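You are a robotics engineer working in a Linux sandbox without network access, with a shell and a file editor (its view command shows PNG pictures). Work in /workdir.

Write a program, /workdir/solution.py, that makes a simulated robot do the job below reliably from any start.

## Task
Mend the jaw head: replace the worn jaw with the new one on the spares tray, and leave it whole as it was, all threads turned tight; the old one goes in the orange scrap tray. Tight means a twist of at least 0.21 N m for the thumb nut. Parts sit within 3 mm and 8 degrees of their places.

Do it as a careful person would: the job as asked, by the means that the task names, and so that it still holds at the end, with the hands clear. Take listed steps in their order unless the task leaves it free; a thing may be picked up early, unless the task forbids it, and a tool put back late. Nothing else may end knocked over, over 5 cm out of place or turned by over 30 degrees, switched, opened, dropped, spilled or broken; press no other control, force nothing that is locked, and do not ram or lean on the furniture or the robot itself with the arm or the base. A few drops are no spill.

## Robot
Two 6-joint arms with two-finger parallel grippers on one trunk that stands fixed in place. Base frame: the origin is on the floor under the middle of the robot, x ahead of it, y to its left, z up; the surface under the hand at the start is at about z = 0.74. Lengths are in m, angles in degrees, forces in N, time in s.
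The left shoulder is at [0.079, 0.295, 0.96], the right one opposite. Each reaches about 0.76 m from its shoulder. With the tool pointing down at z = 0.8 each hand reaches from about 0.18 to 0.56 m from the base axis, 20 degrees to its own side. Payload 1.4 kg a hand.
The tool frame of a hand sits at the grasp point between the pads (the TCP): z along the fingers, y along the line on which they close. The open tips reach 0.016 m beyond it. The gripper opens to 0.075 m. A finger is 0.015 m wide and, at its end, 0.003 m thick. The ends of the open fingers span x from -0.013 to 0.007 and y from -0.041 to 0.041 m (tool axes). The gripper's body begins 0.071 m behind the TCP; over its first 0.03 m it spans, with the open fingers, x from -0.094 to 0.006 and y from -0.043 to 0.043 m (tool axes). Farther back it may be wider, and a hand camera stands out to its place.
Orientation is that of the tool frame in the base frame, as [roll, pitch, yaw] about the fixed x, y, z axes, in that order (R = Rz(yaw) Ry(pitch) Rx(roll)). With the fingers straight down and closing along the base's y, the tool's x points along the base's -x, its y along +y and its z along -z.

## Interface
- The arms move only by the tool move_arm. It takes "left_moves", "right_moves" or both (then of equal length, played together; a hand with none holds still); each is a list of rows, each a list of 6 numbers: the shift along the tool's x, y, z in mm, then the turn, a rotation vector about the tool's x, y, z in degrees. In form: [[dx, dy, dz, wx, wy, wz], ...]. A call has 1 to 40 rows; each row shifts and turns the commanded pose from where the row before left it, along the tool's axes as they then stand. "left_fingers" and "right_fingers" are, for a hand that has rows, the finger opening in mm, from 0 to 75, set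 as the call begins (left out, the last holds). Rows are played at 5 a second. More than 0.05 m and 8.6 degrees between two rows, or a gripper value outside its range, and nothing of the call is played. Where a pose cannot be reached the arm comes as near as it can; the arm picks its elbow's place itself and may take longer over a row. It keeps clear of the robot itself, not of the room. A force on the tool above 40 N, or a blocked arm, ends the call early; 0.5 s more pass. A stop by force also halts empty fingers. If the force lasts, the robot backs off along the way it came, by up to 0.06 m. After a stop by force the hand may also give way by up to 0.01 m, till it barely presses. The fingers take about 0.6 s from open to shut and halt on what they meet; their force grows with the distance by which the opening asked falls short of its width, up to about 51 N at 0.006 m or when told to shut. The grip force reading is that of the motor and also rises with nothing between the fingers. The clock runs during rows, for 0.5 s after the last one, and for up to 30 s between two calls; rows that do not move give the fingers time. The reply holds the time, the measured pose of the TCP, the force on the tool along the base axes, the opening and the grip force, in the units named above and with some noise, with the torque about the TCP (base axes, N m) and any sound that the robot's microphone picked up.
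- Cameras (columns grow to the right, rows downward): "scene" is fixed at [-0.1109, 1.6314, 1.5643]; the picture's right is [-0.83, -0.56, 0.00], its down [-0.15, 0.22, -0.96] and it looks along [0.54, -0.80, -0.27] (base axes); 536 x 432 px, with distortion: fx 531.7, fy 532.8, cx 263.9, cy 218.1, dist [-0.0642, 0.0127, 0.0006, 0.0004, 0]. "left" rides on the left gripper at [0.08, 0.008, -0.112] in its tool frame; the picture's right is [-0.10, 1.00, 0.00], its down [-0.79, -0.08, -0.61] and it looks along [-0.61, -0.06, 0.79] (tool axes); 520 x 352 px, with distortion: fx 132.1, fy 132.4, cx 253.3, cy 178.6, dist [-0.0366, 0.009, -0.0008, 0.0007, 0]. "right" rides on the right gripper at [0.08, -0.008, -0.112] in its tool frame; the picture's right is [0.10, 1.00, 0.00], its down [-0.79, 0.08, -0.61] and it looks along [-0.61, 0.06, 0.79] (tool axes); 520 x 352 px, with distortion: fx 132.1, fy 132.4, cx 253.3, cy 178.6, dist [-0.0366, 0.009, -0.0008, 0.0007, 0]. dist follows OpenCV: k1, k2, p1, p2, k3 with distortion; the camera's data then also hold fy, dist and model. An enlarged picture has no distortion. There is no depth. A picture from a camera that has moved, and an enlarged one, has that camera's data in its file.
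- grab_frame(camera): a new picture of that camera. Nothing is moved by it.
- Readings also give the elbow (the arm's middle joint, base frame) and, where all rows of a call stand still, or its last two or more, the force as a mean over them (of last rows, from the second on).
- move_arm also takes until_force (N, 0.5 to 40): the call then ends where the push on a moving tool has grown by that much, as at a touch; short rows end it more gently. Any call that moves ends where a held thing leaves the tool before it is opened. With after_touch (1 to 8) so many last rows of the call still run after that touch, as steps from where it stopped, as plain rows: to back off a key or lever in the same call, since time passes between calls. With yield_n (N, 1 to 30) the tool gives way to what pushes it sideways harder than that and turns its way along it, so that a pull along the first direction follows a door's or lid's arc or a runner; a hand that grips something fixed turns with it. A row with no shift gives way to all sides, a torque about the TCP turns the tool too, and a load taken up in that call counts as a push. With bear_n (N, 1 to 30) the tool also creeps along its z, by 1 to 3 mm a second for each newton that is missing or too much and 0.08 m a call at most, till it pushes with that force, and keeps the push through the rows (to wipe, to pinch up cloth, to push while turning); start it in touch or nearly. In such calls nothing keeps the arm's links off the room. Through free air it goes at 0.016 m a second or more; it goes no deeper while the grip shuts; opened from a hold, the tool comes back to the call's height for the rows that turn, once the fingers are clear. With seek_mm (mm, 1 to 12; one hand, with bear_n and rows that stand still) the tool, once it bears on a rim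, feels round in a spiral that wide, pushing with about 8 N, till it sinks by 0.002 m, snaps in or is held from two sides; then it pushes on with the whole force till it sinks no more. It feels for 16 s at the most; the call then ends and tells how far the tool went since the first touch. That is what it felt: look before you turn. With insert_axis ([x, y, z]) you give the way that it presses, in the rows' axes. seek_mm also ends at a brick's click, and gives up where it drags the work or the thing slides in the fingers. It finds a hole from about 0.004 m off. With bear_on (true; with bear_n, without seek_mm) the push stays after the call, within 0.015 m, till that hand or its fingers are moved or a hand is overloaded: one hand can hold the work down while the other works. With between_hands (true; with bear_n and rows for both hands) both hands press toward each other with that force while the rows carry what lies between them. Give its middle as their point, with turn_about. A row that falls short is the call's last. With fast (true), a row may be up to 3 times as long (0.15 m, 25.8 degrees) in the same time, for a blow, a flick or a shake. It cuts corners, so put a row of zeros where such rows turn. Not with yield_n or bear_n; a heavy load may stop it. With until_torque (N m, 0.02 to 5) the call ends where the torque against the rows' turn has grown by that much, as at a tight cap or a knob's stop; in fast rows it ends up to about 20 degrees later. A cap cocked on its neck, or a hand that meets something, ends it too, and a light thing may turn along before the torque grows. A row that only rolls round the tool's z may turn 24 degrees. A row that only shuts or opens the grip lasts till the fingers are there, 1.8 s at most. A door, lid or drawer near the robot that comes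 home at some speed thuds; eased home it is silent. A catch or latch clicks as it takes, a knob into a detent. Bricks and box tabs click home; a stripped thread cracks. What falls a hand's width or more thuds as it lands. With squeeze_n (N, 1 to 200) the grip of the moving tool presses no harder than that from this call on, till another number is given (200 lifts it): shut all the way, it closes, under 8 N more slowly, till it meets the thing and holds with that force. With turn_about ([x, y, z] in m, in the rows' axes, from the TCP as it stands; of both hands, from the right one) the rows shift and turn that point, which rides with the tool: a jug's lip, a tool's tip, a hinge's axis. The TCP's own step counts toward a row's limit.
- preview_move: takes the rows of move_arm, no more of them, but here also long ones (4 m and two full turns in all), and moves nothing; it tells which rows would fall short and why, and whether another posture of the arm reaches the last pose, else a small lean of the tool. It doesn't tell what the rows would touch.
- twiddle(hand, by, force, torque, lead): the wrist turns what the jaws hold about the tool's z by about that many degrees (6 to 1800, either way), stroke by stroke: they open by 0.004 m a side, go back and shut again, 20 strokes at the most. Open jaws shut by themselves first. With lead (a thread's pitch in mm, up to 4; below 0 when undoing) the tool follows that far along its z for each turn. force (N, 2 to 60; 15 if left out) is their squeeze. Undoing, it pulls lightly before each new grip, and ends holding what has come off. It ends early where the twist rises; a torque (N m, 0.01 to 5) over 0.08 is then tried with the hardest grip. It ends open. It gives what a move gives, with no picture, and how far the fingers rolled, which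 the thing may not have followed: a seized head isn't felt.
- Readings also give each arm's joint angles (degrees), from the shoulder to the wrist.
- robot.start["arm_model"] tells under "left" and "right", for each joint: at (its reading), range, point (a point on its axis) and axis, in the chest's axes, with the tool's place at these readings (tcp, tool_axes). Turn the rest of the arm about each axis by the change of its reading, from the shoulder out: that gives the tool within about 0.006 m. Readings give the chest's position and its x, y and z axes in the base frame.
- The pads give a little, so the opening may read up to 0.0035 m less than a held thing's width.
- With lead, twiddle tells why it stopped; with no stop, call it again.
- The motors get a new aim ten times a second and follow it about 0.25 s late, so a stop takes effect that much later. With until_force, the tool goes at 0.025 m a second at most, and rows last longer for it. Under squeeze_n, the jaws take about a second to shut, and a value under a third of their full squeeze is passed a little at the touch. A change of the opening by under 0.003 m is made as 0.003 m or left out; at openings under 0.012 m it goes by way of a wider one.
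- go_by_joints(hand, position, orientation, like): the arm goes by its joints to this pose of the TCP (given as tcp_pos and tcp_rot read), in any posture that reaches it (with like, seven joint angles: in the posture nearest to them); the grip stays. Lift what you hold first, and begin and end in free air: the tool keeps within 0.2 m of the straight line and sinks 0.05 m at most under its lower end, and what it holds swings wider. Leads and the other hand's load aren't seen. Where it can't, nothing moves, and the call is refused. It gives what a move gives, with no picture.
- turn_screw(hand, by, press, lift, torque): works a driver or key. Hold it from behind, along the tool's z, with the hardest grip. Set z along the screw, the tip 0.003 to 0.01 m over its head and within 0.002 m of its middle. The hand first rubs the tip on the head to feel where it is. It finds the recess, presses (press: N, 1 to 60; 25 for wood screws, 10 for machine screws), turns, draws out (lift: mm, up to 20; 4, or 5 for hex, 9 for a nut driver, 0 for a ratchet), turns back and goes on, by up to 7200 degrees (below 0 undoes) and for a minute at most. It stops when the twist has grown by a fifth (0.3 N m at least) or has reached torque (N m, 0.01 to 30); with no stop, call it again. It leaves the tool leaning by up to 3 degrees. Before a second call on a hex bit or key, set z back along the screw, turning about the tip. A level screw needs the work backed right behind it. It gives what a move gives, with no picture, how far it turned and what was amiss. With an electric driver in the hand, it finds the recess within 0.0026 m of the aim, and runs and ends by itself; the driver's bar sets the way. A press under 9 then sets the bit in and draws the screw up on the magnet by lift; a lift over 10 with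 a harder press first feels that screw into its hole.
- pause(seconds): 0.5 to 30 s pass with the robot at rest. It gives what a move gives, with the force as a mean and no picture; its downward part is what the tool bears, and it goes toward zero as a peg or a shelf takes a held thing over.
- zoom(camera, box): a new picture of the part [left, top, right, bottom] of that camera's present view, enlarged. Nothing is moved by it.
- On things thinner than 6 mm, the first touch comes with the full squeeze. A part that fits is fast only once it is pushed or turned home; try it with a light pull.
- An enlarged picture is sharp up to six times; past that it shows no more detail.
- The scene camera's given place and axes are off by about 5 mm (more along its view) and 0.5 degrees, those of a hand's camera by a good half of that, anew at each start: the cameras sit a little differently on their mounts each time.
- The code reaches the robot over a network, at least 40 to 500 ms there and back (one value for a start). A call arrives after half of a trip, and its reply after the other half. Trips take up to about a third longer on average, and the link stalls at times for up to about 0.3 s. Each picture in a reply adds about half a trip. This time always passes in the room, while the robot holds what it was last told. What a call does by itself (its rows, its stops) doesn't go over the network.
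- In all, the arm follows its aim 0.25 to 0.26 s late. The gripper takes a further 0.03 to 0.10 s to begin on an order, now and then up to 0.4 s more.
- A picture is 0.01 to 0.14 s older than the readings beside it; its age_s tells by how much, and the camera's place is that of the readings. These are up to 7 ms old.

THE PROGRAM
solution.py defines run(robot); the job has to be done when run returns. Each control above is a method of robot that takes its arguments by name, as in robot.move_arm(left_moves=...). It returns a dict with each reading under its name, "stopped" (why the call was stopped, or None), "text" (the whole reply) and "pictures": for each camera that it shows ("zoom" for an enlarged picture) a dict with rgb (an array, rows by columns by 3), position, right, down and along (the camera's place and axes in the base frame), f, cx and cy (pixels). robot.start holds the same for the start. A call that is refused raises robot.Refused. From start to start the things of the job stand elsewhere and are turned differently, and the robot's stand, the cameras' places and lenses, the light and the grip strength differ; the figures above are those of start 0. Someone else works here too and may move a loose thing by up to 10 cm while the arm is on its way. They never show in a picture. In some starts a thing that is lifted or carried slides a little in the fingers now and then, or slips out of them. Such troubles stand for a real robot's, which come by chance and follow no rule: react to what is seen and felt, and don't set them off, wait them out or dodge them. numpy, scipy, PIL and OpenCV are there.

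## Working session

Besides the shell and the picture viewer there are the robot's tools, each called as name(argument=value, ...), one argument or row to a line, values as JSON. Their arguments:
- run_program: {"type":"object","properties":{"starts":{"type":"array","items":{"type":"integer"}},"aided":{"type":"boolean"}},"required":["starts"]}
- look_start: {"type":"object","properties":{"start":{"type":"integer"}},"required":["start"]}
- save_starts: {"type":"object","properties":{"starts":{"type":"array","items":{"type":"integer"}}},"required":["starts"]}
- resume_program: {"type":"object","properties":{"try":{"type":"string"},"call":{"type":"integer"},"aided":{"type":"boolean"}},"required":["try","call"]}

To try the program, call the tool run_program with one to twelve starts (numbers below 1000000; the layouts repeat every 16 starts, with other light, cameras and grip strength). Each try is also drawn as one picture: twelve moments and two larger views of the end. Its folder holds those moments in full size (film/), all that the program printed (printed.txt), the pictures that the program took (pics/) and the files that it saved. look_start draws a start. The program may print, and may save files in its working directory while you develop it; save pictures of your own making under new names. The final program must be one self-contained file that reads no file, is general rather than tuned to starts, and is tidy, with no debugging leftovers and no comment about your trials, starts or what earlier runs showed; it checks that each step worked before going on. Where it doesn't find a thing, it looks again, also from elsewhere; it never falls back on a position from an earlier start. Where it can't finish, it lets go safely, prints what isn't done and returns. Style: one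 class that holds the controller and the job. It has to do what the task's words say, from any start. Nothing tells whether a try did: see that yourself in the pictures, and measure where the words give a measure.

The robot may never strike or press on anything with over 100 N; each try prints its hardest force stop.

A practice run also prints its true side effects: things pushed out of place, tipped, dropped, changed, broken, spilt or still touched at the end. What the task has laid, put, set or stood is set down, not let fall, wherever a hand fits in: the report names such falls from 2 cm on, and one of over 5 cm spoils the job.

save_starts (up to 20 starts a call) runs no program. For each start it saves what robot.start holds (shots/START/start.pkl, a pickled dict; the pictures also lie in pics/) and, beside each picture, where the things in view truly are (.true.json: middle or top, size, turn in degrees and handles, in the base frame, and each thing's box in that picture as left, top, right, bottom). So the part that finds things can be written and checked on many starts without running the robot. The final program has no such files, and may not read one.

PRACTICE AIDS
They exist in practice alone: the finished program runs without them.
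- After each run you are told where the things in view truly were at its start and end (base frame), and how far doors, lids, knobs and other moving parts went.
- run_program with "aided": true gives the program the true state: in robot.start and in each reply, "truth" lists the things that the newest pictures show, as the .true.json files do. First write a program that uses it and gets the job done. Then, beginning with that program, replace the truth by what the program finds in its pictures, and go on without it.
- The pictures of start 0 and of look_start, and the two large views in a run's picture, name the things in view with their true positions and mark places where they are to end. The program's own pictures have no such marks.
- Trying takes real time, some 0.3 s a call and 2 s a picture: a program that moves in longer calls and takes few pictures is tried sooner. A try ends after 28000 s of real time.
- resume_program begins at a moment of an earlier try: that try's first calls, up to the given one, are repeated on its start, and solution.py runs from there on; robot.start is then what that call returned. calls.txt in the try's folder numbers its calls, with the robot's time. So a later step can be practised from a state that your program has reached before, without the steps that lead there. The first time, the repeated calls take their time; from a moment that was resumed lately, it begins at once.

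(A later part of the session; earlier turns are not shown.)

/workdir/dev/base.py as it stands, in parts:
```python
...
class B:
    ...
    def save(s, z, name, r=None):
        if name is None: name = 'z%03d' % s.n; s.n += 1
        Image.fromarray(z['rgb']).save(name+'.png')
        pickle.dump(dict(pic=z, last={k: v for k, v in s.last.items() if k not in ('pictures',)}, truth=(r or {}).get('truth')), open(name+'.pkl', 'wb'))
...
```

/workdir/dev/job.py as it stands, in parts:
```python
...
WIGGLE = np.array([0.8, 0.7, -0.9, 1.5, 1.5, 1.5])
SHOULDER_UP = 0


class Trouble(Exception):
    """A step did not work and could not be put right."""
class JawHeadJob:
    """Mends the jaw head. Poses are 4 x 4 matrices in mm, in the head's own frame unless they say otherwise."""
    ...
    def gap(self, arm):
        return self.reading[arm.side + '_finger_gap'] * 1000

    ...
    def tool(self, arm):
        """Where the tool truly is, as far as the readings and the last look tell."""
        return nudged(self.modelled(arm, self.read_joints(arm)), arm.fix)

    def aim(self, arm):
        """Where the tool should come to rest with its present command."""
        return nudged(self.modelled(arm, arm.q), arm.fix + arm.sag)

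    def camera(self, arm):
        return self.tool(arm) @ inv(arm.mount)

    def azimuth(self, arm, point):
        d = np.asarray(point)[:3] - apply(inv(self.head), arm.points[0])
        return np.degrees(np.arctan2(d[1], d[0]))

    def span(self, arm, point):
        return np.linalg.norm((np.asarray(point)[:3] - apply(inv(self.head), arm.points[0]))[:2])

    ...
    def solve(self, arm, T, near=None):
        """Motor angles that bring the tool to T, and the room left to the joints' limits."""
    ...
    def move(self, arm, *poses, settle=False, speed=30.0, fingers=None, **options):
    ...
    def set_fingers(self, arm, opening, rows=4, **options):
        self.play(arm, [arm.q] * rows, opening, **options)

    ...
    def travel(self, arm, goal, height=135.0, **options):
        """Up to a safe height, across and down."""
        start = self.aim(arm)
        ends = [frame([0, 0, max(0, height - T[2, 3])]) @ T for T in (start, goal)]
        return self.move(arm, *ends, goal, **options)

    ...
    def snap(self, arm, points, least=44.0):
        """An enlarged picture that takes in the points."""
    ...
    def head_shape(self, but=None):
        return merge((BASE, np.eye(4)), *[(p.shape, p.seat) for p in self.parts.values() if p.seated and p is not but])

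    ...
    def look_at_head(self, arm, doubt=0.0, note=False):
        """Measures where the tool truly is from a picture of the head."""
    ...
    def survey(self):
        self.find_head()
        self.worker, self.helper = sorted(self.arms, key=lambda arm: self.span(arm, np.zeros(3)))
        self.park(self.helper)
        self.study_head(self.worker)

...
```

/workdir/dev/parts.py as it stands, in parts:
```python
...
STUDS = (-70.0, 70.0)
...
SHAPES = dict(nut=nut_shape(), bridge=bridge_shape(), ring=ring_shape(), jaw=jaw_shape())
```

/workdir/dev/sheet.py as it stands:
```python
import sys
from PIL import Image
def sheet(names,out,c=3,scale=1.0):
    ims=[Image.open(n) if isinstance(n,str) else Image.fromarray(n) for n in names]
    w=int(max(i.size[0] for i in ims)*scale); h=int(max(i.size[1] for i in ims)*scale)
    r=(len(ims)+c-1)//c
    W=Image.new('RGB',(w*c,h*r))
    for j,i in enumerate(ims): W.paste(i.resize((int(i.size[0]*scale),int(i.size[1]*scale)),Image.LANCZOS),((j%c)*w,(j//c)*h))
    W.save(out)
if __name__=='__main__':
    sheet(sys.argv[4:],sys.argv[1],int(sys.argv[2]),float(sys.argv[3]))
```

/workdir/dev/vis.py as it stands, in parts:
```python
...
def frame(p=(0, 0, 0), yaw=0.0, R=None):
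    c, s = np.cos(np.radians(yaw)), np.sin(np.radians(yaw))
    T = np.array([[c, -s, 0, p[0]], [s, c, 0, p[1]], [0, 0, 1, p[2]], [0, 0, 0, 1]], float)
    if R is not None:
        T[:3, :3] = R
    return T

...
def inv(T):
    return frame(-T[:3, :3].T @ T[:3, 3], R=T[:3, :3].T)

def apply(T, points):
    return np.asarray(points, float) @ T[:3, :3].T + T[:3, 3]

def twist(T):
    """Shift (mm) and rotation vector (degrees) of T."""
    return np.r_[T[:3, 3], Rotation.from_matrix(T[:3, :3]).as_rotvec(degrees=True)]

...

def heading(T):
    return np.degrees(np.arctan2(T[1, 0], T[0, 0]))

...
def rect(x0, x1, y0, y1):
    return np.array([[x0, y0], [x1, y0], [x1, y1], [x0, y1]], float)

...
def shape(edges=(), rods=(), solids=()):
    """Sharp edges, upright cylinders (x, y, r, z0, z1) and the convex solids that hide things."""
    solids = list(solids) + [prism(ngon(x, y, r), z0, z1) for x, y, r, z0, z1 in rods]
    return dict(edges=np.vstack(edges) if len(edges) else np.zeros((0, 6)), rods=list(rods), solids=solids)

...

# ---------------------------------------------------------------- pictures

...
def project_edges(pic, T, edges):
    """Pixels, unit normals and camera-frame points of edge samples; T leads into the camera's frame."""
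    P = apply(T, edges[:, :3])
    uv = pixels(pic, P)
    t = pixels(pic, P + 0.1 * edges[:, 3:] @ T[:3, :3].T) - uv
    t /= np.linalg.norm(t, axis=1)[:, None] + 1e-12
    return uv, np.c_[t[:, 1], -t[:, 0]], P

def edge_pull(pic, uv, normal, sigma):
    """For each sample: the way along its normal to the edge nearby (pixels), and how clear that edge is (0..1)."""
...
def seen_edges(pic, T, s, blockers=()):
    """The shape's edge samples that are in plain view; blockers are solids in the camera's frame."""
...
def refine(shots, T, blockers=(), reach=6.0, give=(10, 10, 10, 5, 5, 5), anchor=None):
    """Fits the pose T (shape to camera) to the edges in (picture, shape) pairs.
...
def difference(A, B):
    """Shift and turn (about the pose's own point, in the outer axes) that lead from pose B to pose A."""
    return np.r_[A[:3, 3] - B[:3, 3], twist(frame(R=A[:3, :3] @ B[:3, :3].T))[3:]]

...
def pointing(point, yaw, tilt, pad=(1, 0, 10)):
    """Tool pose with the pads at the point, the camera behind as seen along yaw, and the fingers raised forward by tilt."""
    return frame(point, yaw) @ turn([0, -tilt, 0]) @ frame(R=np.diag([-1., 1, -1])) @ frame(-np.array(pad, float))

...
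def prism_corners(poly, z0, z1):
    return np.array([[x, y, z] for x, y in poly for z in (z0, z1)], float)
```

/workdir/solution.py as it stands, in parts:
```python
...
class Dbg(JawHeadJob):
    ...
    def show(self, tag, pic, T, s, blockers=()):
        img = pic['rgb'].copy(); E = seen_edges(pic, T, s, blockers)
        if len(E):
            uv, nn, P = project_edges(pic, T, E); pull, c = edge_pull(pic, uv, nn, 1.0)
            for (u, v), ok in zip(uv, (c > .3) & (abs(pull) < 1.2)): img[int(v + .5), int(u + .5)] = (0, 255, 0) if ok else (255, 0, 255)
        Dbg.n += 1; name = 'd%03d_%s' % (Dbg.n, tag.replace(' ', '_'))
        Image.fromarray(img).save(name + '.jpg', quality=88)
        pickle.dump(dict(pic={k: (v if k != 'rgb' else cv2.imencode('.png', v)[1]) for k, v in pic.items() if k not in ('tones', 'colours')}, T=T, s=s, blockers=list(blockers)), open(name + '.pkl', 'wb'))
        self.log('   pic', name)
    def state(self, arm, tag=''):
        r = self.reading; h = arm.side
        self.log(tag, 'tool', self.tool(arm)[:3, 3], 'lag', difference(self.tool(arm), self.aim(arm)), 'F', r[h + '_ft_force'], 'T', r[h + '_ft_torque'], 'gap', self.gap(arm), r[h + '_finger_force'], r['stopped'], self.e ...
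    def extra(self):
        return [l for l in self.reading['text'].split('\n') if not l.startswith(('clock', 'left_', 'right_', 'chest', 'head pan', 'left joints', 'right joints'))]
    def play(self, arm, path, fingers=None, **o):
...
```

View /tmp/s.png

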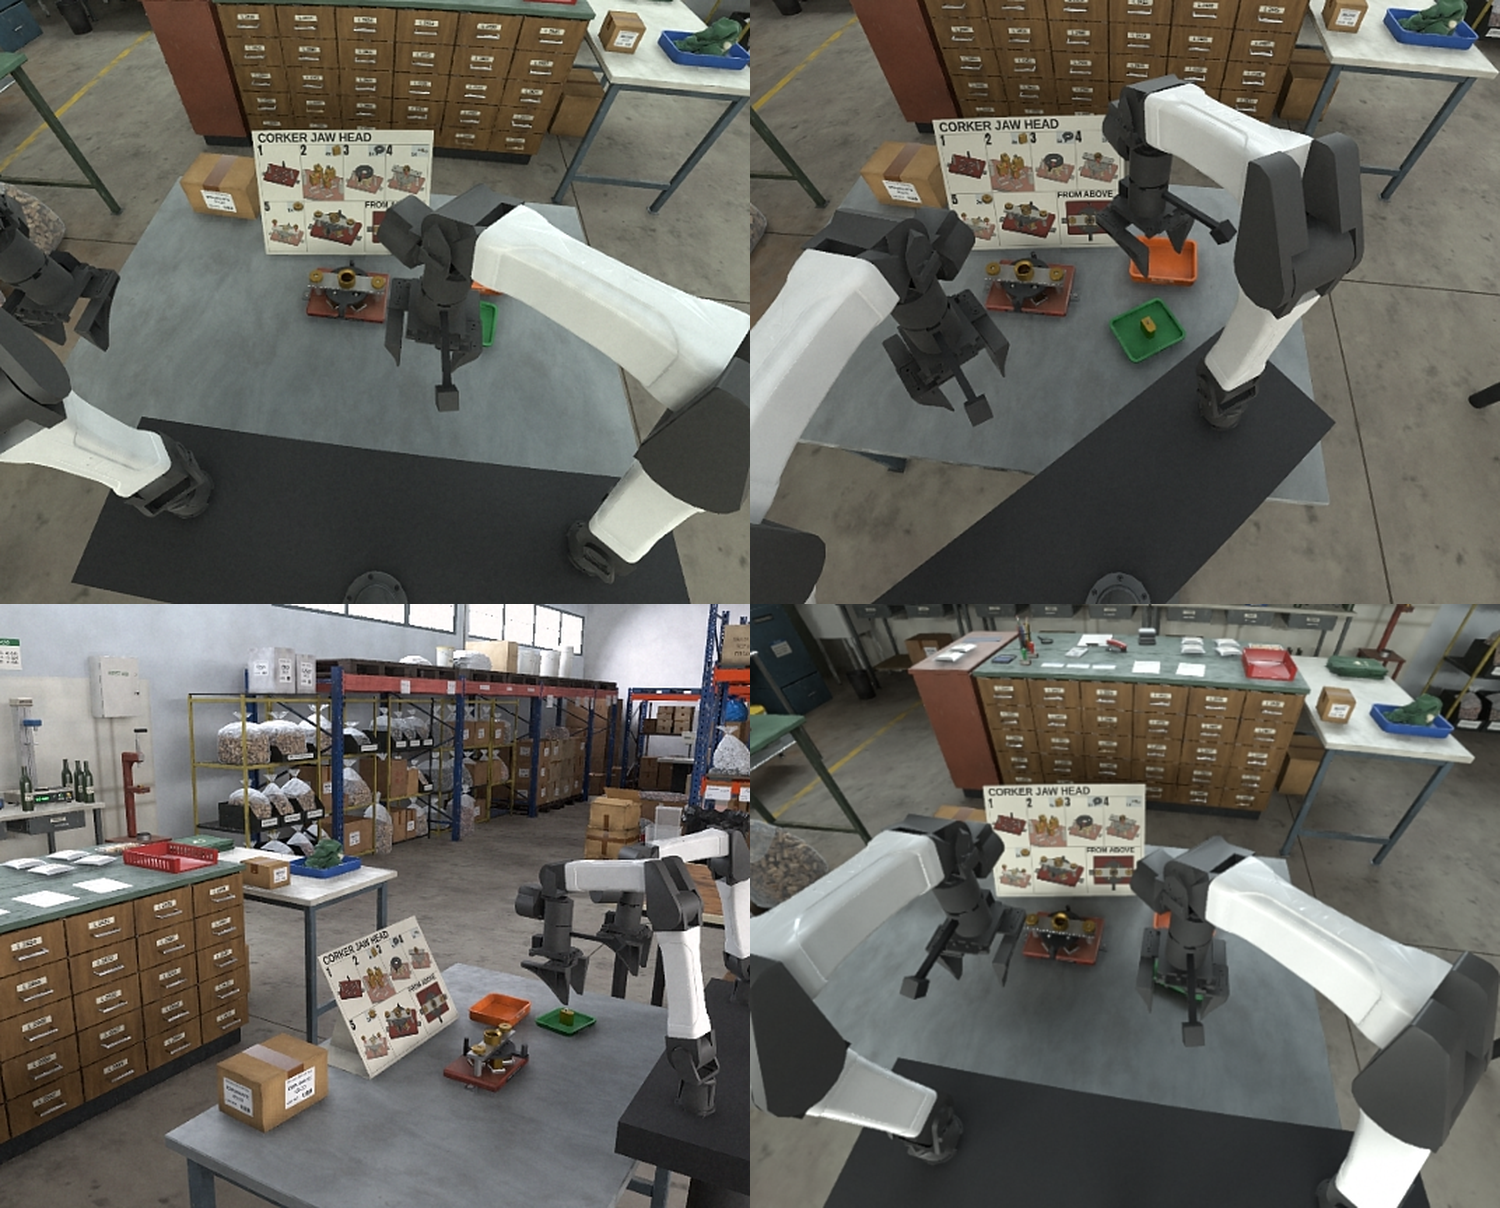

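```bash
cd /workdir
cat > dev/dbg.py <<'E'
import base64, pickle, sys, time, traceback, zlib
from PIL import Image
np.set_printoptions(precision=2, suppress=True, linewidth=200)
class Counted:
    def __init__(s, robot, n=0): s._r = robot; s.n = n; s.truth = {}
    def __getattr__(s, k):
        a = getattr(s._r, k)
        if callable(a) and k != 'Refused':
            def f(**kw):
                s.n += 1; r = a(**kw)
                if r.get('truth'): s.truth = r['truth']
                return r
            return f
        return a
class Dbg(JawHeadJob):
    n = 0; keep = True
    def __init__(self, robot, blob=None):
        if blob is None:
            super().__init__(Counted(robot))
        else:
            n, d = pickle.loads(zlib.decompress(base64.b64decode(blob)))
            self.__dict__.update(d); self.robot = Counted(robot, n)
            for p in self.parts.values(): p.shape = SHAPES[p.kind]
        self.t0 = time.time()
    def checkpoint(self, tag):
        saved = [(a.lens, a.finger_shots) for a in self.arms]
        for a in self.arms:
            a.lens = {k: (np.zeros_like(v) if k == 'rgb' else v) for k, v in a.lens.items() if k not in ('tones', 'colours', 'truth')}; a.finger_shots = []
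        d = {k: v for k, v in self.__dict__.items() if k != 'robot'}
        d['reading'] = {k: v for k, v in self.reading.items() if k not in ('pictures', 'truth')}
        open('ck_%s.txt' % tag.replace(' ', '_'), 'w').write('%d %s' % (self.robot.n, base64.b64encode(zlib.compress(pickle.dumps((self.robot.n, d)))).decode()))
        for a, s in zip(self.arms, saved): a.lens, a.finger_shots = s
        self.log('CHECKPOINT', tag, 'call', self.robot.n, 'real', int(time.time() - self.t0))
    def log(self, *a):
        with open('log.txt', 'a') as f:
            print('%6.1f' % self.reading['clock'], *[round(float(x), 2) if isinstance(x, (float, np.floating)) else x for x in a], file=f)
    def show(self, tag, pic, T, s, blockers=()):
        img = pic['rgb'].copy(); E = seen_edges(pic, T, s, blockers)
        if len(E):
            uv, nn, P = project_edges(pic, T, E); pull, c = edge_pull(pic, uv, nn, 1.0)
            for (u, v), ok in zip(uv, (c > .3) & (abs(pull) < 1.2)): img[int(v + .5), int(u + .5)] = (0, 255, 0) if ok else (255, 0, 255)
        Dbg.n += 1; name = 'd%03d_%s' % (Dbg.n, tag.replace(' ', '_'))
        Image.fromarray(img).save(name + '.jpg', quality=88)
        if Dbg.keep:
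            pickle.dump(dict(pic={k: (v if k != 'rgb' else cv2.imencode('.png', v)[1]) for k, v in pic.items() if k not in ('tones', 'colours')}, T=T, blockers=[b.astype(np.float32) for b in blockers],
                             cams={a.side: self.camera(a) for a in self.arms}, mounts={a.side: a.mount for a in self.arms}, truth=self.robot.truth), open(name + '.pkl', 'wb'))
        self.log('   pic', name)
    def state(self, arm, tag=''):
        r = self.reading; h = arm.side
        self.log(tag, 'tool', self.tool(arm)[:3, 3], 'lag', difference(self.tool(arm), self.aim(arm)), 'F', r[h + '_ft_force'], 'T', r[h + '_ft_torque'], 'gap', self.gap(arm), r[h + '_finger_force'], *self.extra())
    def extra(self):
        return [l for l in self.reading['text'].split('\n') if not l.startswith(('clock', 'left_', 'right_', 'chest', 'head pan', 'left joints', 'right joints'))]
    def play(self, arm, path, fingers=None, **o):
        ok = super().play(arm, path, fingers, **o)
        if self.extra() or not ok: self.state(arm, 'NOTE')
        return ok
def guarded(f):
    def run(robot):
        try: f(robot)
        except Exception: print(traceback.format_exc()[-900:])
    return run
E
cat > dev/build.py <<'E'
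import sys,re
def body(f): return re.sub(r'^from (vis|parts|job) import \*\n','',open('/workdir/dev/'+f).read(),flags=re.M)
blob='None'
if len(sys.argv)>2:
    n,b=open(sys.argv[2]).read().split(); blob=repr(b); print('resume at call',n)
src=body('vis.py')+body('parts.py')+body('job.py')+'\n'+body('dbg.py')+'\nBLOB = '+blob+'\n'+open(sys.argv[1]).read()
open('/workdir/solution.py','w').write(src); compile(src,'solution.py','exec')
E
cat > /tmp/ik.py <<'E'
import sys,pickle; sys.path.insert(0,'/workdir/dev')
from job import *
class R: pass
r=R(); r.start=pickle.load(open('/workdir/shots/8/start.pkl','rb'))
j=JawHeadJob(r); print(j.arms[0].limits)
for name,head,k in (('y130',frame([525,130,740]),0),('y230',frame([525,230,740]),0),('l3',frame([534,-209,740],-45),1)):
    j.head=head; arm=j.arms[k]
    for y in STUDS:
        c=np.array([0,y,90.]); out=j.azimuth(arm,c); print(name,y,round(j.span(arm,c)))
        for tilt in (5,10,15,20,25,30):
            print('  ',tilt,[ (a,round(min(j.solve(arm,pointing(c+[0,0,dz],out+s*a,tilt))[1] for s in (1,-1) for dz in (-8,25)))) for a in (0,30,45,60,75,90)])
E
python3 /tmp/ik.py
```

```text
[[-148.  173.]
 [ -88.  118.]
 [   2.  175.]
 [ -88.   88.]
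 [   2.  178.]
 [-118.  118.]]
y130 -70.0 523
   5 [(0, -31), (30, -28), (45, -25), (60, -21), (75, -17), (90, -8)]
   10 [(0, -9), (30, -13), (45, -13), (60, -11), (75, -12), (90, -12)]
   15 [(0, 22), (30, 19), (45, 14), (60, 7), (75, -3), (90, -13)]
   20 [(0, 36), (30, 31), (45, 25), (60, 17), (75, 4), (90, -14)]
   25 [(0, 46), (30, 41), (45, 34), (60, 24), (75, 9), (90, -14)]
   30 [(0, 57), (30, 50), (45, 41), (60, 29), (75, 12), (90, -15)]
y130 70.0 476
   5 [(0, 14), (30, 14), (45, 15), (60, 15), (75, 16), (90, 16)]
   10 [(0, 26), (30, 24), (45, 23), (60, 21), (75, 19), (90, 16)]
   15 [(0, 36), (30, 33), (45, 30), (60, 26), (75, 21), (90, 15)]
   20 [(0, 45), (30, 41), (45, 37), (60, 30), (75, 23), (90, 15)]
   25 [(0, 54), (30, 49), (45, 43), (60, 35), (75, 25), (90, 13)]
   30 [(0, 63), (30, 57), (45, 49), (60, 39), (75, 26), (90, 12)]
y230 -70.0 486
   5 [(0, 9), (30, 10), (45, 11), (60, 12), (75, 13), (90, 13)]
   10 [(0, 23), (30, 22), (45, 20), (60, 18), (75, 16), (90, 13)]
   15 [(0, 34), (30, 31), (45, 28), (60, 23), (75, 18), (90, 13)]
   20 [(0, 44), (30, 40), (45, 35), (60, 28), (75, 21), (90, 12)]
   25 [(0, 53), (30, 48), (45, 41), (60, 33), (75, 22), (90, 11)]
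   30 [(0, 62), (30, 56), (45, 48), (60, 37), (75, 24), (90, 9)]
y230 70.0 465
   5 [(0, 18), (30, 18), (45, 18), (60, 18), (75, 19), (90, 19)]
   10 [(0, 28), (30, 27), (45, 25), (60, 23), (75, 21), (90, 19)]
   15 [(0, 38), (30, 35), (45, 32), (60, 28), (75, 23), (90, 18)]
   20 [(0, 47), (30, 43), (45, 38), (60, 32), (75, 25), (90, 17)]
   25 [(0, 56), (30, 51), (45, 45), (60, 36), (75, 27), (90, 16)]
   30 [(0, 65), (30, 58), (45, 51), (60, 40), (75, 28), (90, 14)]
l3 -70.0 427
   5 [(0, 27), (30, 27), (45, 27), (60, 26), (75, 26), (90, 26)]
   10 [(0, 35), (30, 34), (45, 32), (60, 30), (75, 28), (90, 26)]
   15 [(0, 44), (30, 41), (45, 38), (60, 34), (75, 30), (90, 25)]
   20 [(0, 52), (30, 48), (45, 44), (60, 38), (75, 31), (90, 24)]
   25 [(0, 60), (30, 55), (45, 49), (60, 42), (75, 33), (90, 23)]
   30 [(0, 62), (30, 62), (45, 55), (60, 45), (75, 34), (90, 20)]
l3 70.0 542
   5 [(0, -46), (30, -44), (45, -41), (60, -37), (75, -32), (90, -27)]
   10 [(0, -28), (30, -28), (45, -28), (60, -28), (75, -27), (90, -27)]
   15 [(0, -6), (30, -11), (45, -16), (60, -19), (75, -23), (90, -27)]
   20 [(0, 29), (30, 24), (45, 15), (60, -6), (75, -18), (90, -28)]
   25 [(0, 42), (30, 36), (45, 28), (60, 14), (75, -15), (90, -29)]
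   30 [(0, 53), (30, 46), (45, 37), (60, 23), (75, -8), (90, -30)]
```

```bash
cd /workdir && python3 - <<'E'
s=open('dev/job.py').read()
s=s.replace("SHOULDER_UP = 0\n","STROKES = ((10, 85), (15, 72), (20, 60), (25, 55), (28, 48), (32, 40))\n")
s=s.replace("""    def log(self, *a):
        pass
""",'''    # ------------------------------------------------------------ handling parts

    def measure(self, arm, part, give=(8, 8, 6, 1, 1, 6)):
        """Fits the part's pose in a close picture; gives the share of its edges that were found."""
        held = arm.held is part
        view, blockers = inv(self.camera(arm)), self.blockers(arm, but=part)
        guess = self.tool(arm) @ arm.grip if held else part.pose
        pic = self.snap(arm, apply(guess, part.shape['edges'][:, :3] * 1.15))
        T, share, count = refine([(pic, part.shape)], view @ guess, blockers, 12, give)
        self.log('measure', part.name, round(share, 2), count, twist(inv(view @ guess) @ T), 'at', twist(inv(view) @ T))
        self.show(part.name, pic, T, part.shape, blockers)
        if share > 0.6:
            part.pose = inv(view) @ T
            if held:
                arm.grip = inv(arm.mount) @ T
        return share

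    def close_on(self, arm, part, squeeze=40):
        self.set_fingers(arm, 0, 7, squeeze_n=squeeze)
        arm.held, arm.grip, part.seated = part, inv(self.tool(arm)) @ part.pose, False

    def set_down(self, arm, pose):
        part = arm.held
        goal = pose @ inv(arm.grip)
        self.travel(arm, raised(goal, 15), settle=True)
        self.state(arm, 'above')
        for depth in (8, 14, 20):
            self.move(arm, raised(goal, -depth), speed=4)
            self.state(arm, 'down')
            if self.tool(arm)[2, 3] - self.aim(arm)[2, 3] > 6:
                break
        self.move(arm, raised(self.tool(arm), -1))
        part.pose = self.tool(arm) @ arm.grip
        self.set_fingers(arm, self.gap(arm) + 16, 4)
        arm.held = None
        self.move(arm, raised(self.aim(arm), 35), settle=True)
        self.measure(arm, part)

    def stroke_plan(self, arm, nut):
        """The tilt and half the swing of the widest strokes that the arm has room for."""
        out = self.azimuth(arm, nut.seat[:3, 3])

        def room(tilt, half):
            return min(self.solve(arm, nut.seat @ pointing([0, 0, z], out + a, tilt))[1] for a in (-half, 0, half) for z in (5, 45))

        return out, *next((s for s in STROKES if room(*s) > 13), max(STROKES, key=lambda s: room(*s)))

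    def undo(self, nut):
        arm = self.worker
        out, tilt, half = self.stroke_plan(arm, nut)
        self.log('strokes', tilt, half)

        def arc(start, end, rise=0.0):
            return [pointing(nut.pose[:3, 3] + [0, 0, 9 + rise], out + a, tilt) for a in np.linspace(start, end, int(abs(end - start) / 7) + 1)]

        self.travel(arm, arc(-half, -half, 25)[0], settle=True, fingers=44)
        self.look_at_head(arm)
        nut.seated = False
        for stroke in range(45):
            if stroke % 4 == 0:
                self.move(arm, arc(-half, -half)[0], settle=True)
                self.look_at_head(arm)
                self.measure(arm, nut, (.3, .3, 5, .01, .01, .01))
                nut.pose = frame([*nut.seat[:2, 3], nut.pose[2, 3]])
                self.move(arm, arc(-half, -half)[0])
            self.close_on(arm, nut)
            start = self.tool(arm)[2, 3]
            self.state(arm, 'shut')
            self.move(arm, arc(-half, -half, 15)[0], *arc(-half, half, 15), speed=8)
            self.state(arm, 'turned')
            if self.tool(arm)[2, 3] - start > 4:
                self.move(arm, arc(half, half, 30)[0], speed=8)
                self.state(arm, 'pulled')
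                if self.tool(arm)[2, 3] - start > 16:
                    return
            self.move(arm, arc(half, half)[0])
            self.set_fingers(arm, 44, 2)
            arm.held = None
            nut.pose = raised(nut.pose, 1.3 * half / 180)
            self.move(arm, *arc(half, -half))
        raise Trouble(f'the {nut.name} does not come off')

    def lift_off(self, part, grasp, opening):
        arm = self.worker
        self.travel(arm, raised(part.pose @ grasp, 30), settle=True, fingers=opening)
        self.look_at_head(arm)
        self.move(arm, part.pose @ grasp, settle=True)
        self.look_at_head(arm)
        self.move(arm, part.pose @ grasp, settle=True)
        self.state(arm, 'round')
        self.close_on(arm, part, 200)
        self.state(arm, 'shut')
        start = self.aim(arm)
        for rise in (8, 16, 24, 34, 45):
            self.move(arm, raised(start, rise), speed=4)
            self.state(arm, 'lift')
        self.move(arm, raised(start, 45), settle=True)
        self.state(arm, 'lifted')
        self.look_at_head(arm)
        self.measure(arm, part, (4, 4, 4, 5, 5, 5))

    def log(self, *a):
        pass
''')
open('dev/job.py','w').write(s)
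s=open('dev/vis.py').read()
s=s.replace('''def heading(T):''','''def raised(T, height):
    return frame([0, 0, height]) @ T

def heading(T):''',1)
open('dev/vis.py','w').write(s)
E
cat > dev/x2.py <<'E'
@guarded
def run(robot):
    j = Dbg(robot, BLOB); j.survey(); arm = j.worker; j.checkpoint('survey')
    for name, spot in (('thumb nut 1', (-130, -90)), ('thumb nut 2', (-130, 150))):
        nut = j.parts[name]; j.undo(nut)
        out, tilt, half = j.stroke_plan(arm, nut)
        j.move(arm, pointing(nut.seat[:3, 3] + [0, 0, 45], out, tilt), settle=True); j.state(arm, 'held')
        j.look_at_head(arm); j.measure(arm, nut, (4, 4, 4, 5, 5, .01)); j.checkpoint(name + ' off')
        pose = j.tool(arm) @ arm.grip
        j.set_down(arm, frame([*spot, 0], heading(pose)))
    j.checkpoint('nuts')
    b = j.parts['funnel bridge']; j.lift_off(b, pointing([0, 0, 20], 0, 22), 60); j.checkpoint('bridge off')
    j.set_down(arm, frame([-215, 30, 0])); j.checkpoint('bridge')
    for k, (x, y, z, yaw, tilt) in enumerate([(20, 0, 110, 0, 20), (10, 10, 110, 55, 22), (10, -20, 110, -70, 22), (70, 0, 130, -15, 35)]):
        j.travel(arm, pointing([x, y, z], yaw, tilt), settle=True, fingers=75); j.look_at_head(arm)
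        for tag, pts in (('ringtop', prism_corners(rect(-50, 50, -50, 50), 56, 64)), ('stud', prism_corners(rect(-15, 15, 55, 85), 60, 90))):
            pic = j.snap(arm, pts); j.show(tag, pic, inv(j.camera(arm)), j.head_shape(), j.blockers(arm))
    r = j.parts['cam ring']; j.lift_off(r, pointing([-79, 0, 22], -80, 20), 34); j.checkpoint('ring off')
    j.set_down(arm, frame([-90, 260, 0], 0)); j.checkpoint('ring')
    for k, (x, y, z, yaw, tilt) in enumerate([(20, 0, 100, 0, 20), (10, 10, 100, 45, 22), (10, -20, 100, -45, 22), (70, 0, 120, -15, 35), (-20, -30, 90, -90, 25), (-40, 0, 80, 10, 25)]):
        j.travel(arm, pointing([x, y, z], yaw, tilt), settle=True, fingers=75); j.look_at_head(arm)
        pic = j.snap(arm, prism_corners(rect(-42, 42, -42, 42), 20, 63)); j.show('jaws', pic, inv(j.camera(arm)), j.head_shape(), j.blockers(arm))
    j.checkpoint('end')
E
python3 dev/build.py dev/x2.py
```

```text
(no output)
```

run_program(
  starts=[8],
  aided=true,
)

```text
start 8: the program ran to its end; ended at 838 s after 314 calls; force stops 0; side effects: none; picture: runs/008_start8/film.png
truly, at the start (base frame, m): jaw middle [0.504, 0.151, 0.781], turned 135.0 degrees; jaw middle [0.493, -0.149, 0.765], turned -10.0 degrees; cam ring middle [0.508, 0.13, 0.812], turned -90.0 degrees; funnel bridge middle [0.525, 0.13, 0.82], turned -90.0 degrees; thumb nut middle [0.525, 0.2, 0.82], turned -90.0 degrees; thumb nut middle [0.525, 0.06, 0.82], turned -90.0 degrees; worn jaw middle [0.504, 0.109, 0.781], turned -135.0 degrees; orange scrap tray top [0.64, -0.17, 0.744], turned -90.0 degrees; spares tray middle [0.497, -0.149, 0.748], turned -100.0 degrees
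truly, at the end (base frame, m): jaw middle [0.546, 0.109, 0.781], turned -45.0 degrees; jaw middle [0.546, 0.151, 0.781], turned 45.0 degrees; jaw middle [0.504, 0.151, 0.781], turned 135.0 degrees; jaw middle [0.493, -0.149, 0.765], turned -10.0 degrees; cam ring middle [0.419, 0.385, 0.756], turned -91.0 degrees; funnel bridge middle [0.309, 0.162, 0.755], turned -90.0 degrees; thumb nut middle [0.395, 0.279, 0.747], turned -135.0 degrees; thumb nut middle [0.394, 0.042, 0.747], turned -102.0 degrees; worn jaw middle [0.503, 0.109, 0.781], turned -135.0 degrees; orange scrap tray top [0.64, -0.17, 0.744], turned -90.0 degrees; leaflet middle [0.76, 0.171, 0.873], turned -84.0 degrees; spares tray middle [0.497, -0.149, 0.748], turned -100.0 degrees; scrap tray middle [0.64, -0.17, 0.755], turned -90.0 degrees
```

```bash
cd /workdir; grep -v '   pic' runs/008_start8/log.txt | cut -c1-190 | awk 'NR>14' | grep -v -E ' shut tool' | sed -e 's/  */ /g' | head -150
```

```text
 42.7 calib [530.49 121.68 740.3 -0.82 -0. 0.2 -0.68 -1.02 -2.37 -1.21 0. -0. -0. 0. -0. -0. ] 0.95
 42.7 CHECKPOINT survey call 20 real 30
 42.7 strokes 25 55
 51.0 head left 0.93 351 [ 0.44 -0.5 0.42 0.06 0.22 -0.17]
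 56.1 head left 0.9 264 [-0.29 -0.35 -0.05 -0. 0.04 0.01]
 56.1 measure thumb nut 1 0.73 71 [ 0.17 0.18 1.24 -0. 0. -0. ] at [ 0.17 -69.82 74.24 -0. 0. -0. ]
 65.2 turned tool [ -2.62 -71.78 94.15] lag [ 0.33 -0.23 -13.57 -0.58 0.56 -0.31] F [2.2, 0.2, -6.2] T [0.08, 0.12, 0.01] gap 29.1 37.4
 78.8 turned tool [ -1.84 -71.46 97.74] lag [ 1.1 0.09 -10.38 -0.44 0.31 -0.1 ] F [-0.5, 1.9, -4.2] T [-0.23, -0.19, -0.07] gap 28.8 35.7
 92.5 turned tool [ -1.37 -71.03 97. ] lag [ 1.58 0.52 -11.52 -0.3 0.62 0.13] F [-2.0, 3.0, -4.5] T [-0.28, -0.19, -0.04] gap 29.5 36.6
 106.5 turned tool [ -0.98 -71.12 98.9 ] lag [ 1.96 0.43 -10.02 -0.24 0.31 0.19] F [0.9, 0.6, -4.4] T [-0.13, -0.09, 0.0] gap 29.1 36.6
 117.9 head left 0.85 274 [-0.38 -0.3 -0.33 0.11 0.01 -0.04]
 117.9 measure thumb nut 1 0.63 71 [ 0.19 0.16 0.02 -0. 0. -0. ] at [ 0.19 -69.84 75.85 -0. 0. -0. ]
 126.8 turned tool [ -3.63 -72.11 94.1 ] lag [ -0.68 -0.56 -15.23 -0.85 1.06 0.07] F [-2.7, 2.4, -5.0] T [-0.31, -0.18, -0.05] gap 29.1 38.4
 140.3 turned tool [ -1.32 -70.97 97.4 ] lag [ 1.63 0.57 -12.33 -0.58 0.17 -0.1 ] F [1.1, -0.3, -4.4] T [0.11, 0.04, -0.05] gap 29.5 36.8
 154.0 turned tool [ -0.54 -70.44 96.97] lag [ 2.41 1.11 -13.16 -0.44 0.47 0.03] F [0.0, 1.8, -3.9] T [0.0, -0.01, -0.05] gap 29.1 36.9
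 167.8 turned tool [ -0.85 -70.65 98.25] lag [ 2.09 0.9 -12.27 -0.35 0.31 0.24] F [0.0, 0.9, -3.6] T [-0.05, -0.01, -0.01] gap 28.8 37.0
 179.5 head left 0.84 274 [ 0.51 0.68 -0.18 0.08 -0.01 -0.01]
 179.5 measure thumb nut 1 0.7 71 [ 0.15 0.12 0.04 -0. -0. -0. ] at [ 0.15 -69.88 77.48 -0. -0. -0. ]
 188.6 turned tool [ -3.02 -72.12 96.06] lag [ -0.08 -0.58 -14.9 -0.8 1.02 0.13] F [0.1, 1.5, -4.7] T [-0.15, -0.14, -0.06] gap 29.5 38.0
 202.4 turned tool [ -1.63 -71.2 98.94] lag [ 1.32 0.35 -12.42 -0.55 0.38 0.4 ] F [3.0, -1.0, -6.7] T [0.01, 0.07, 0.02] gap 29.5 37.5
 216.0 turned tool [ -1.83 -71.4 99.76] lag [ 1.12 0.14 -12. -0.68 0.42 0.35] F [1.8, -1.0, -4.8] T [-0.04, 0.05, -0.03] gap 28.8 37.2
 229.6 turned tool [ -0.93 -70.99 99.12] lag [ 2.01 0.56 -13.03 -0.38 0.24 0.35] F [-0.2, 1.9, -4.8] T [-0.17, -0.07, -0.04] gap 29.5 37.0
 240.9 head left 0.88 273 [-0.37 -1.56 0.85 -0.04 -0.01 -0.15]
 240.9 measure thumb nut 1 0.72 71 [ 0.12 0.11 -0. -0. -0. -0. ] at [ 0.12 -69.89 79.06 -0. -0. -0. ]
 249.9 turned tool [ -2.8 -70.92 98.25] lag [ 0.14 0.63 -14.3 -0.61 1.11 0.16] F [0.3, 0.8, -4.0] T [-0.09, -0.08, -0.01] gap 29.5 36.4
 263.6 turned tool [ -0.09 -69.37 101.04] lag [ 2.85 2.18 -11.9 -0.39 0.32 0.29] F [1.1, 0.4, -4.8] T [0.0, -0.06, -0.02] gap 28.5 36.3
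 277.4 turned tool [ -0.59 -69.67 100.96] lag [ 2.34 1.88 -12.38 -0.53 0.58 0.18] F [-0.3, 1.0, -3.9] T [-0.06, -0.09, -0.05] gap 29.5 37.8
 291.0 turned tool [ 0.42 -68.97 100.86] lag [ 3.36 2.59 -12.88 -0.42 0.18 0.25] F [1.9, 0.5, -3.9] T [0.04, 0.06, -0.01] gap 29.5 39.3
 302.4 head left 0.89 274 [ 0.39 1.69 -0.61 0.1 -0.01 0.21]
 302.4 measure thumb nut 1 0.77 71 [ 0.04 0.1 -0.02 -0. -0. -0. ] at [ 0.04 -69.9 80.63 -0. -0. -0. ]
 311.3 turned tool [ -2.54 -71.63 99.79] lag [ 0.4 -0.08 -14.33 -0.82 0.95 0.26] F [0.1, 0.7, -4.4] T [-0.09, 0.04, -0.04] gap 28.8 38.0
 325.1 turned tool [ -1.95 -71.31 101.97] lag [ 0.99 0.24 -12.55 -0.64 0.81 0.11] F [-0.1, 1.4, -5.0] T [-0.08, 0.07, -0.06] gap 29.5 37.8
 338.9 turned tool [ -1.94 -71.32 102.69] lag [ 0.99 0.24 -12.22 -0.75 0.64 0.23] F [0.6, 1.2, -3.7] T [-0.06, 0.09, -0.03] gap 29.5 36.8
 352.5 turned tool [ -3.91 -70.72 114.03] lag [-0.98 0.83 -1.29 -0.07 0.31 -0.34] F [-2.9, 1.0, -0.6] T [-0.02, -0.02, 0.01] gap 28.8 38.2
 353.8 pulled tool [ -3.72 -71.05 128.33] lag [-0.78 0.5 -1.98 -0.11 0.39 -0.44] F [-3.5, 2.3, -0.9] T [0.01, 0.0, -0.03] gap 28.8 38.3
 360.2 held tool [ -4.62 -68.57 124.01] lag [ 0. 0. 0. -0. 0. -0.] F [-0.4, -0.5, -0.8] T [0.0, 0.0, -0.03] gap 28.8 38.0
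 360.2 head left 0.87 528 [ 0.63 -0.14 0.68 -0.41 -0.49 0.21]
 360.2 measure thumb nut 1 0.9 52 [ 0.7 0.76 -0.33 -0.38 -0.72 -0. ] at [ -3.74 -69.6 102.53 0.72 -0.07 54.73]
 360.2 CHECKPOINT thumb nut 1 off call 143 real 303
 367.4 above tool [-130.7 -89.89 35.85] lag [ 0.06 -0.26 0.3 -0.01 -0.09 -0.09] F [0.9, -0.3, -0.8] T [0.01, 0.0, 0.0] gap 28.8 38.3
 369.6 down tool [-129.95 -90.41 19.65] lag [ 0.85 -0.96 7.3 -0.02 -0.15 -0.06] F [-1.3, -0.1, 4.3] T [0.04, 0.04, -0.01] gap 28.8 39.3
 377.3 measure thumb nut 1 0.85 71 [ 0.85 0.64 0.18 -0.26 -0.18 -0.03] at [-130.19 -90.17 -0.04 -0.03 -0.37 54.58]
 377.3 strokes 10 85
 385.0 head left 0.9 494 [-1.19 0.58 -1.4 -0.37 0.5 -0.11]
 390.1 head left 0.88 305 [-0.43 0. 0.1 0.26 0. -0.24]
 390.1 measure thumb nut 2 0.9 71 [-0.08 0.14 0.29 0. -0. -0. ] at [-0.08 70.14 73.29 0. -0. -0. ]
 401.1 turned tool [-2.08 67.74 93.78] lag [ -1.86 -1.54 -13.53 -0.25 0.95 -0.17] F [-1.1, 0.6, -5.1] T [-0.05, -0.11, -0.06] gap 29.1 39.3
 418.2 turned tool [-1.37 67.86 92.59] lag [ -1.15 -1.42 -15.34 -0.27 0.84 -0.49] F [1.3, -1.2, -2.5] T [-0.13, -0.07, -0.06] gap 29.5 37.4
 439.9 turned tool [-1.88 68.04 92.56] lag [ -1.66 -1.25 -15.98 -0.06 0.89 -0.16] F [0.2, -0.6, -0.4] T [-0.06, -0.08, -0.02] gap 28.8 38.3
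 457.1 turned tool [-2.57 66.62 92.19] lag [ -2.34 -2.66 -16.96 -0.34 0.98 -0.27] F [-0.5, 0.2, -2.9] T [-0.12, -0.02, -0.05] gap 29.5 37.9
 470.2 head left 0.87 333 [-0.19 -1.34 0.13 -0.21 0.1 -0.14]
 470.2 measure thumb nut 2 0.9 71 [-0.22 0.01 0.24 0. -0. -0. ] at [-0.22 70.01 75.98 0. -0. -0. ]
 480.9 turned tool [-1.25 70.06 96.59] lag [ -1.03 0.78 -13.42 0.24 0.65 -0.64] F [0.9, 0.6, -3.0] T [-0.15, -0.14, -0.02] gap 29.1 36.6
 498.1 turned tool [-2.34 68.93 93.35] lag [ -2.12 -0.36 -17.27 0.18 1.19 -0.24] F [-3.3, 0.6, -4.9] T [-0.14, -0.41, -0.01] gap 29.1 36.6
 515.2 turned tool [-2.04 68.42 94.47] lag [ -1.82 -0.86 -16.76 0.18 0.89 -0.1 ] F [2.2, 0.2, -3.7] T [-0.18, -0.29, -0.04] gap 29.5 36.8
 532.6 turned tool [-2.13 69.32 94.68] lag [ -1.91 0.04 -17.17 0.32 0.64 -0.13] F [1.0, 0.4, -2.5] T [-0.21, -0.21, -0.03] gap 29.1 38.2
 545.6 head left 0.9 339 [-0.13 0.49 -0.32 -0.02 0.06 0.17]
 545.6 measure thumb nut 2 0.86 70 [-0.17 0.03 -0.06 0. -0. -0. ] at [-0.17 70.03 78.38 0. -0. -0. ]
 556.2 turned tool [-0.84 70.85 99.69] lag [ -0.62 1.57 -12.71 0.49 0.74 -0.06] F [0.2, 0.6, -4.2] T [-0.08, -0.24, -0.03] gap 29.1 35.6
 573.5 turned tool [-1. 68.86 98.18] lag [ -0.78 -0.43 -14.84 -0.2 0.84 -0.31] F [2.2, -0.6, -4.0] T [-0.15, -0.31, -0.04] gap 29.5 37.1
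 591.0 turned tool [-2.09 68.13 97.47] lag [ -1.87 -1.15 -16.16 -0.25 1.07 -0.07] F [-0.1, 0.2, -2.5] T [-0.18, -0.34, 0.0] gap 29.1 36.6
 608.3 turned tool [-1.22 69.34 98.93] lag [ -1. 0.06 -15.31 0.11 0.85 -0.18] F [2.2, -0.4, -4.1] T [-0.04, -0.19, -0.05] gap 29.5 37.1
 621.4 head left 0.9 342 [ 0.04 -0.38 0.13 -0.02 -0.08 -0.12]
 621.4 measure thumb nut 2 0.86 71 [-0.13 0.02 -0.05 0. -0. -0. ] at [-0.13 70.02 80.78 0. -0. -0. ]
 632.1 turned tool [ -0.33 67.6 110.93] lag [-0.11 -1.69 -3.87 -0.17 0.31 -0.11] F [-0.7, 0.6, -0.7] T [0.01, -0.05, -0.02] gap 29.5 36.9
 633.4 pulled tool [ -3.12 68.27 123.49] lag [-2.89 -1.01 -6.31 -0.03 0.78 -0.1 ] F [-0.7, -0.8, -1.4] T [-0.03, -0.02, 0.04] gap 29.5 37.8
 640.4 held tool [ -1.6 69.53 126.13] lag [-0.01 -0.49 -1.07 -0.06 0.08 0.13] F [1.0, 0.2, -0.5] T [0.01, -0.02, 0.0] gap 29.5 36.9
 640.4 head left 0.87 531 [ 0.54 1.41 0.25 0.86 -0.33 0.3 ]
 640.4 measure thumb nut 2 0.86 51 [-0.29 -0.03 -0.4 -1.01 0.14 0. ] at [ 0.78 69.25 105.35 -5.87 -2.78 84.74]
 640.4 CHECKPOINT thumb nut 2 off call 233 real 526
 647.8 above tool [-130.02 150.01 34.18] lag [-0.03 0. -0.25 -0.09 0.07 0.02] F [0.8, -0.6, -1.3] T [-0.01, 0.04, 0.02] gap 29.5 36.9
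 649.9 down tool [-129.45 149.8 17.07] lag [ 0.52 -0.2 5.47 -0.16 0.01 -0.07] F [-0.4, 0.4, 3.6] T [-0.04, 0.02, -0.01] gap 29.5 37.2
 651.2 down tool [-129.26 149.29 17.17] lag [ 0.72 -0.72 11.56 -0.07 -0. -0.06] F [-1.2, 0.0, 5.7] T [-0.03, 0.06, 0.01] gap 29.5 36.8
 658.9 measure thumb nut 2 0.93 70 [0.84 0.41 0.87 0.32 0.03 0.06] at [-130.03 149.19 -1.26 0.12 0.4 84.62]
 658.9 CHECKPOINT nuts call 240 real 539
 666.0 head left 0.85 547 [ 0.75 -0.17 -0. -0.22 -0.14 -0.01]
 671.3 head left 0.84 529 [ 0.63 0.55 -0.71 -0.08 0.15 0.12]
 676.3 round tool [-2.79 -0.26 93.76] lag [ 0.02 -0.16 -0.53 -0.02 -0.03 -0.03] F [-0.5, 0.1, -0.4] T [-0.02, -0.01, -0.01] gap 60.5 0.2
 679.9 lift tool [-2.81 -0.15 95.55] lag [ 0. -0.05 -6.74 -0.03 0.17 0.17] F [0.4, 0.8, -3.2] T [0.02, -0.04, 0.03] gap 40.3 49.9
 681.5 lift tool [-3.04 0.56 99.71] lag [ -0.22 0.65 -10.58 0.15 0.49 0.44] F [-1.0, 0.5, -2.9] T [0.03, 0.02, 0.03] gap 40.3 49.7
 683.0 lift tool [ -3.18 -0.04 104.81] lag [ -0.36 0.06 -13.48 0.14 0.7 0.54] F [0.6, 0.3, -2.9] T [0.0, -0.01, 0.02] gap 40.3 49.8
 684.5 lift tool [ -3.64 -0.02 114.41] lag [ -0.83 0.08 -13.89 0.23 0.9 0.48] F [0.3, 0.0, -2.4] T [-0.04, -0.03, 0.06] gap 40.3 50.0
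 686.0 lift tool [ -9.62 2.51 122.96] lag [ -6.81 2.62 -16.33 0.77 2.31 0.48] F [-0.4, -1.1, -2.0] T [0.0, 0.01, 0.01] gap 40.3 49.9
 690.8 lifted tool [ -8.93 1.64 128.64] lag [ 0. 0. 0. 0. -0. -0.] F [0.5, 0.0, -2.3] T [-0.02, 0.01, -0.03] gap 40.3 50.1
 690.8 head left 0.78 347 [ 0.36 -0.23 0.76 -0.14 -1.49 0.08]
 690.8 measure funnel bridge 0.9 186 [-0.74 -0.36 0.66 -0.21 -0.09 -0.61] at [-5.63 1.93 99.9 0.54 3.41 -0.85]
 690.8 CHECKPOINT bridge off call 254 real 561
 698.6 above tool [-216.6 30.62 49.38] lag [ 0. 0. 0. 0. -0. -0.01] F [0.3, -0.3, -2.9] T [0.04, 0.05, -0.03] gap 40.3 49.7
 701.1 down tool [-215.97 29.88 27.3 ] lag [ 1.03 0.01 7.18 -0.11 -0.47 -0.08] F [-1.5, 0.3, 5.7] T [0.11, 0.2, 0.06] gap 40.3 49.8
 709.0 measure funnel bridge 0.97 203 [-1.81 -0. 0.08 0.13 1.89 0.03] at [-215.35 30.3 -0.55 0.12 1.43 -0.01]
 709.0 CHECKPOINT bridge call 260 real 574
 716.2 head left 0.84 385 [-0.67 -0.44 -0.06 0.12 1.34 -0.09]
 723.7 head left 0.92 355 [-1.3 0.18 0.42 -0.19 0.51 -0.06]
 733.0 head left 0.92 301 [ 0.42 -1.45 -0.13 -0.05 -0.1 0.01]
 740.6 head left 0.86 139 [ 1.34 1.78 -0.59 0.46 0.4 0.53]
 748.4 head left 0.87 403 [-1.38 -2.8 1.78 -0.46 -0.21 -0.75]
 753.5 head left 0.85 378 [ 0.03 -0.01 -0.24 -0.11 -0.15 -0.01]
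 758.6 round tool [-78.71 2.27 88.08] lag [ 0.43 -0.1 0.2 0.05 -0.17 0.1 ] F [0.3, 0.0, 0.3] T [0.05, 0.03, -0.02] gap 34.1 0.1
 762.2 lift tool [-79.93 2.35 89.03] lag [-0.78 -0.02 -6.84 0.17 0.25 0.08] F [0.5, 0.9, -2.2] T [-0.03, 0.09, -0.04] gap 13.9 50.6
 763.7 lift tool [-80.15 2.86 93.3 ] lag [ -0.99 0.49 -10.57 0.31 0.57 0.09] F [1.6, 0.0, -3.1] T [0.0, 0.08, -0.02] gap 13.9 50.4
 765.0 lift tool [-86.5 5.79 100.23] lag [ -7.36 3.41 -11.65 0.9 2.08 0.2 ] F [0.1, -0.9, -1.8] T [0.02, 0.11, -0.03] gap 13.9 50.2
 766.5 lift tool [-86.96 5.4 110.06] lag [ -7.8 3.02 -11.82 0.88 2.17 0.17] F [0.3, -0.8, -1.7] T [-0.02, 0.11, -0.01] gap 13.9 50.0
 768.1 lift tool [-86.23 5.24 121.7 ] lag [ -7.08 2.86 -11.17 0.9 2.08 0.2 ] F [-0.8, -0.2, -1.7] T [-0.02, 0.14, -0.01] gap 13.9 50.3
 772.8 lifted tool [-84.44 4.39 127.32] lag [ 0. 0. 0. -0. -0. 0.] F [-0.1, -0.2, -2.7] T [-0.02, 0.1, 0.01] gap 13.9 49.5
 772.8 head left 0.77 292 [ 0.63 -0.09 -0.95 0.13 -0.53 -0.27]
 772.8 measure cam ring 0.9 169 [ 0.58 -1.11 0. -0.06 -0.24 0.28] at [-5.52 1.94 93.84 0.15 2.03 0.64]
 772.8 CHECKPOINT ring off call 290 real 621
 780.9 above tool [-169.54 260.52 48.47] lag [ 0. 0. 0. -0.01 -0. 0. ] F [0.2, -0.2, -2.3] T [0.03, 0.12, -0.03] gap 13.9 50.5
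 783.2 down tool [-168.58 260.94 32.44] lag [ 0.98 -2.48 8.03 -0.33 -0.25 0.06] F [-1.2, -1.1, 4.1] T [0.02, 0.16, -0.01] gap 13.9 49.7
 790.9 measure cam ring 0.9 182 [-1.12 -0. -1.24 0.63 0.77 0.04] at [-89.99 257.12 -0.39 0.21 0.5 0. ]
 790.9 CHECKPOINT ring call 296 real 634
 798.8 head left 0.82 577 [ 0.44 -1.04 3.24 0.06 -0.07 0.36]
 805.8 head left 0.84 536 [-1.02 2.09 -1.92 -0.14 0.39 0.22]
 813.8 head left 0.84 521 [ 0.84 -0.77 0.01 0.33 -0.28 -0.09]
 820.4 head left 0.88 378 [ 0.06 -0.13 -0.04 0.09 0.24 0.17]
 828.5 head left 0.87 433 [-0.58 -1.14 -0.25 -0.44 0.08 -0.42]
 837.2 head left 0.78 488 [ 0.34 0.26 0.56 0.25 -0.55 0.26]
 837.2 CHECKPOINT end call 314 real 664
```

```bash
cd /workdir && ls runs/008_start8 | grep -v pkl | tr '\n' ' '
```

```text
calls.txt ck_bridge.txt ck_bridge_off.txt ck_end.txt ck_nuts.txt ck_ring.txt ck_ring_off.txt ck_survey.txt ck_thumb_nut_1_off.txt ck_thumb_nut_2_off.txt d001_find.jpg d002_head.jpg d003_head.jpg d004_head.jpg d005_head.jpg d006_head.jpg d007_head.jpg d008_thumb_nut_1.jpg d009_head.jpg d010_thumb_nut_1.jpg d011_head.jpg d012_thumb_nut_1.jpg d013_head.jpg d014_thumb_nut_1.jpg d015_head.jpg d016_thumb_nut_1.jpg d017_head.jpg d018_thumb_nut_1.jpg d019_thumb_nut_1.jpg d020_head.jpg d021_head.jpg d022_thumb_nut_2.jpg d023_head.jpg d024_thumb_nut_2.jpg d025_head.jpg d026_thumb_nut_2.jpg d027_head.jpg d028_thumb_nut_2.jpg d029_head.jpg d030_thumb_nut_2.jpg d031_thumb_nut_2.jpg d032_head.jpg d033_head.jpg d034_head.jpg d035_funnel_bridge.jpg d036_funnel_bridge.jpg d037_head.jpg d038_ringtop.jpg d039_stud.jpg d040_head.jpg d041_ringtop.jpg d042_stud.jpg d043_head.jpg d044_ringtop.jpg d045_stud.jpg d046_head.jpg d047_ringtop.jpg d048_stud.jpg d049_head.jpg d050_head.jpg d051_head.jpg d052_cam_ring.jpg d053_cam_ring.jpg d054_head.jpg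 d055_jaws.jpg d056_head.jpg d057_jaws.jpg d058_head.jpg d059_jaws.jpg d060_head.jpg d061_jaws.jpg d062_head.jpg d063_jaws.jpg d064_head.jpg d065_jaws.jpg film film.png log.txt pics printed.txt solution.py 
```

```bash
cd /workdir/runs/008_start8 && python3 ../../dev/sheet.py /tmp/s.png 3 1.2 d038_ringtop.jpg d041_ringtop.jpg d044_ringtop.jpg d047_ringtop.jpg d042_stud.jpg d039_stud.jpg d035_funnel_bridge.jpg d036_funnel_bridge.jpg d034_head.jpg && python3 ../../dev/sheet.py /tmp/s2.png 3 1.2 d055_jaws.jpg d057_jaws.jpg d059_jaws.jpg d061_jaws.jpg d063_jaws.jpg d065_jaws.jpg d051_head.jpg d052_cam_ring.jpg d053_cam_ring.jpg
```

```text
(no output)
```

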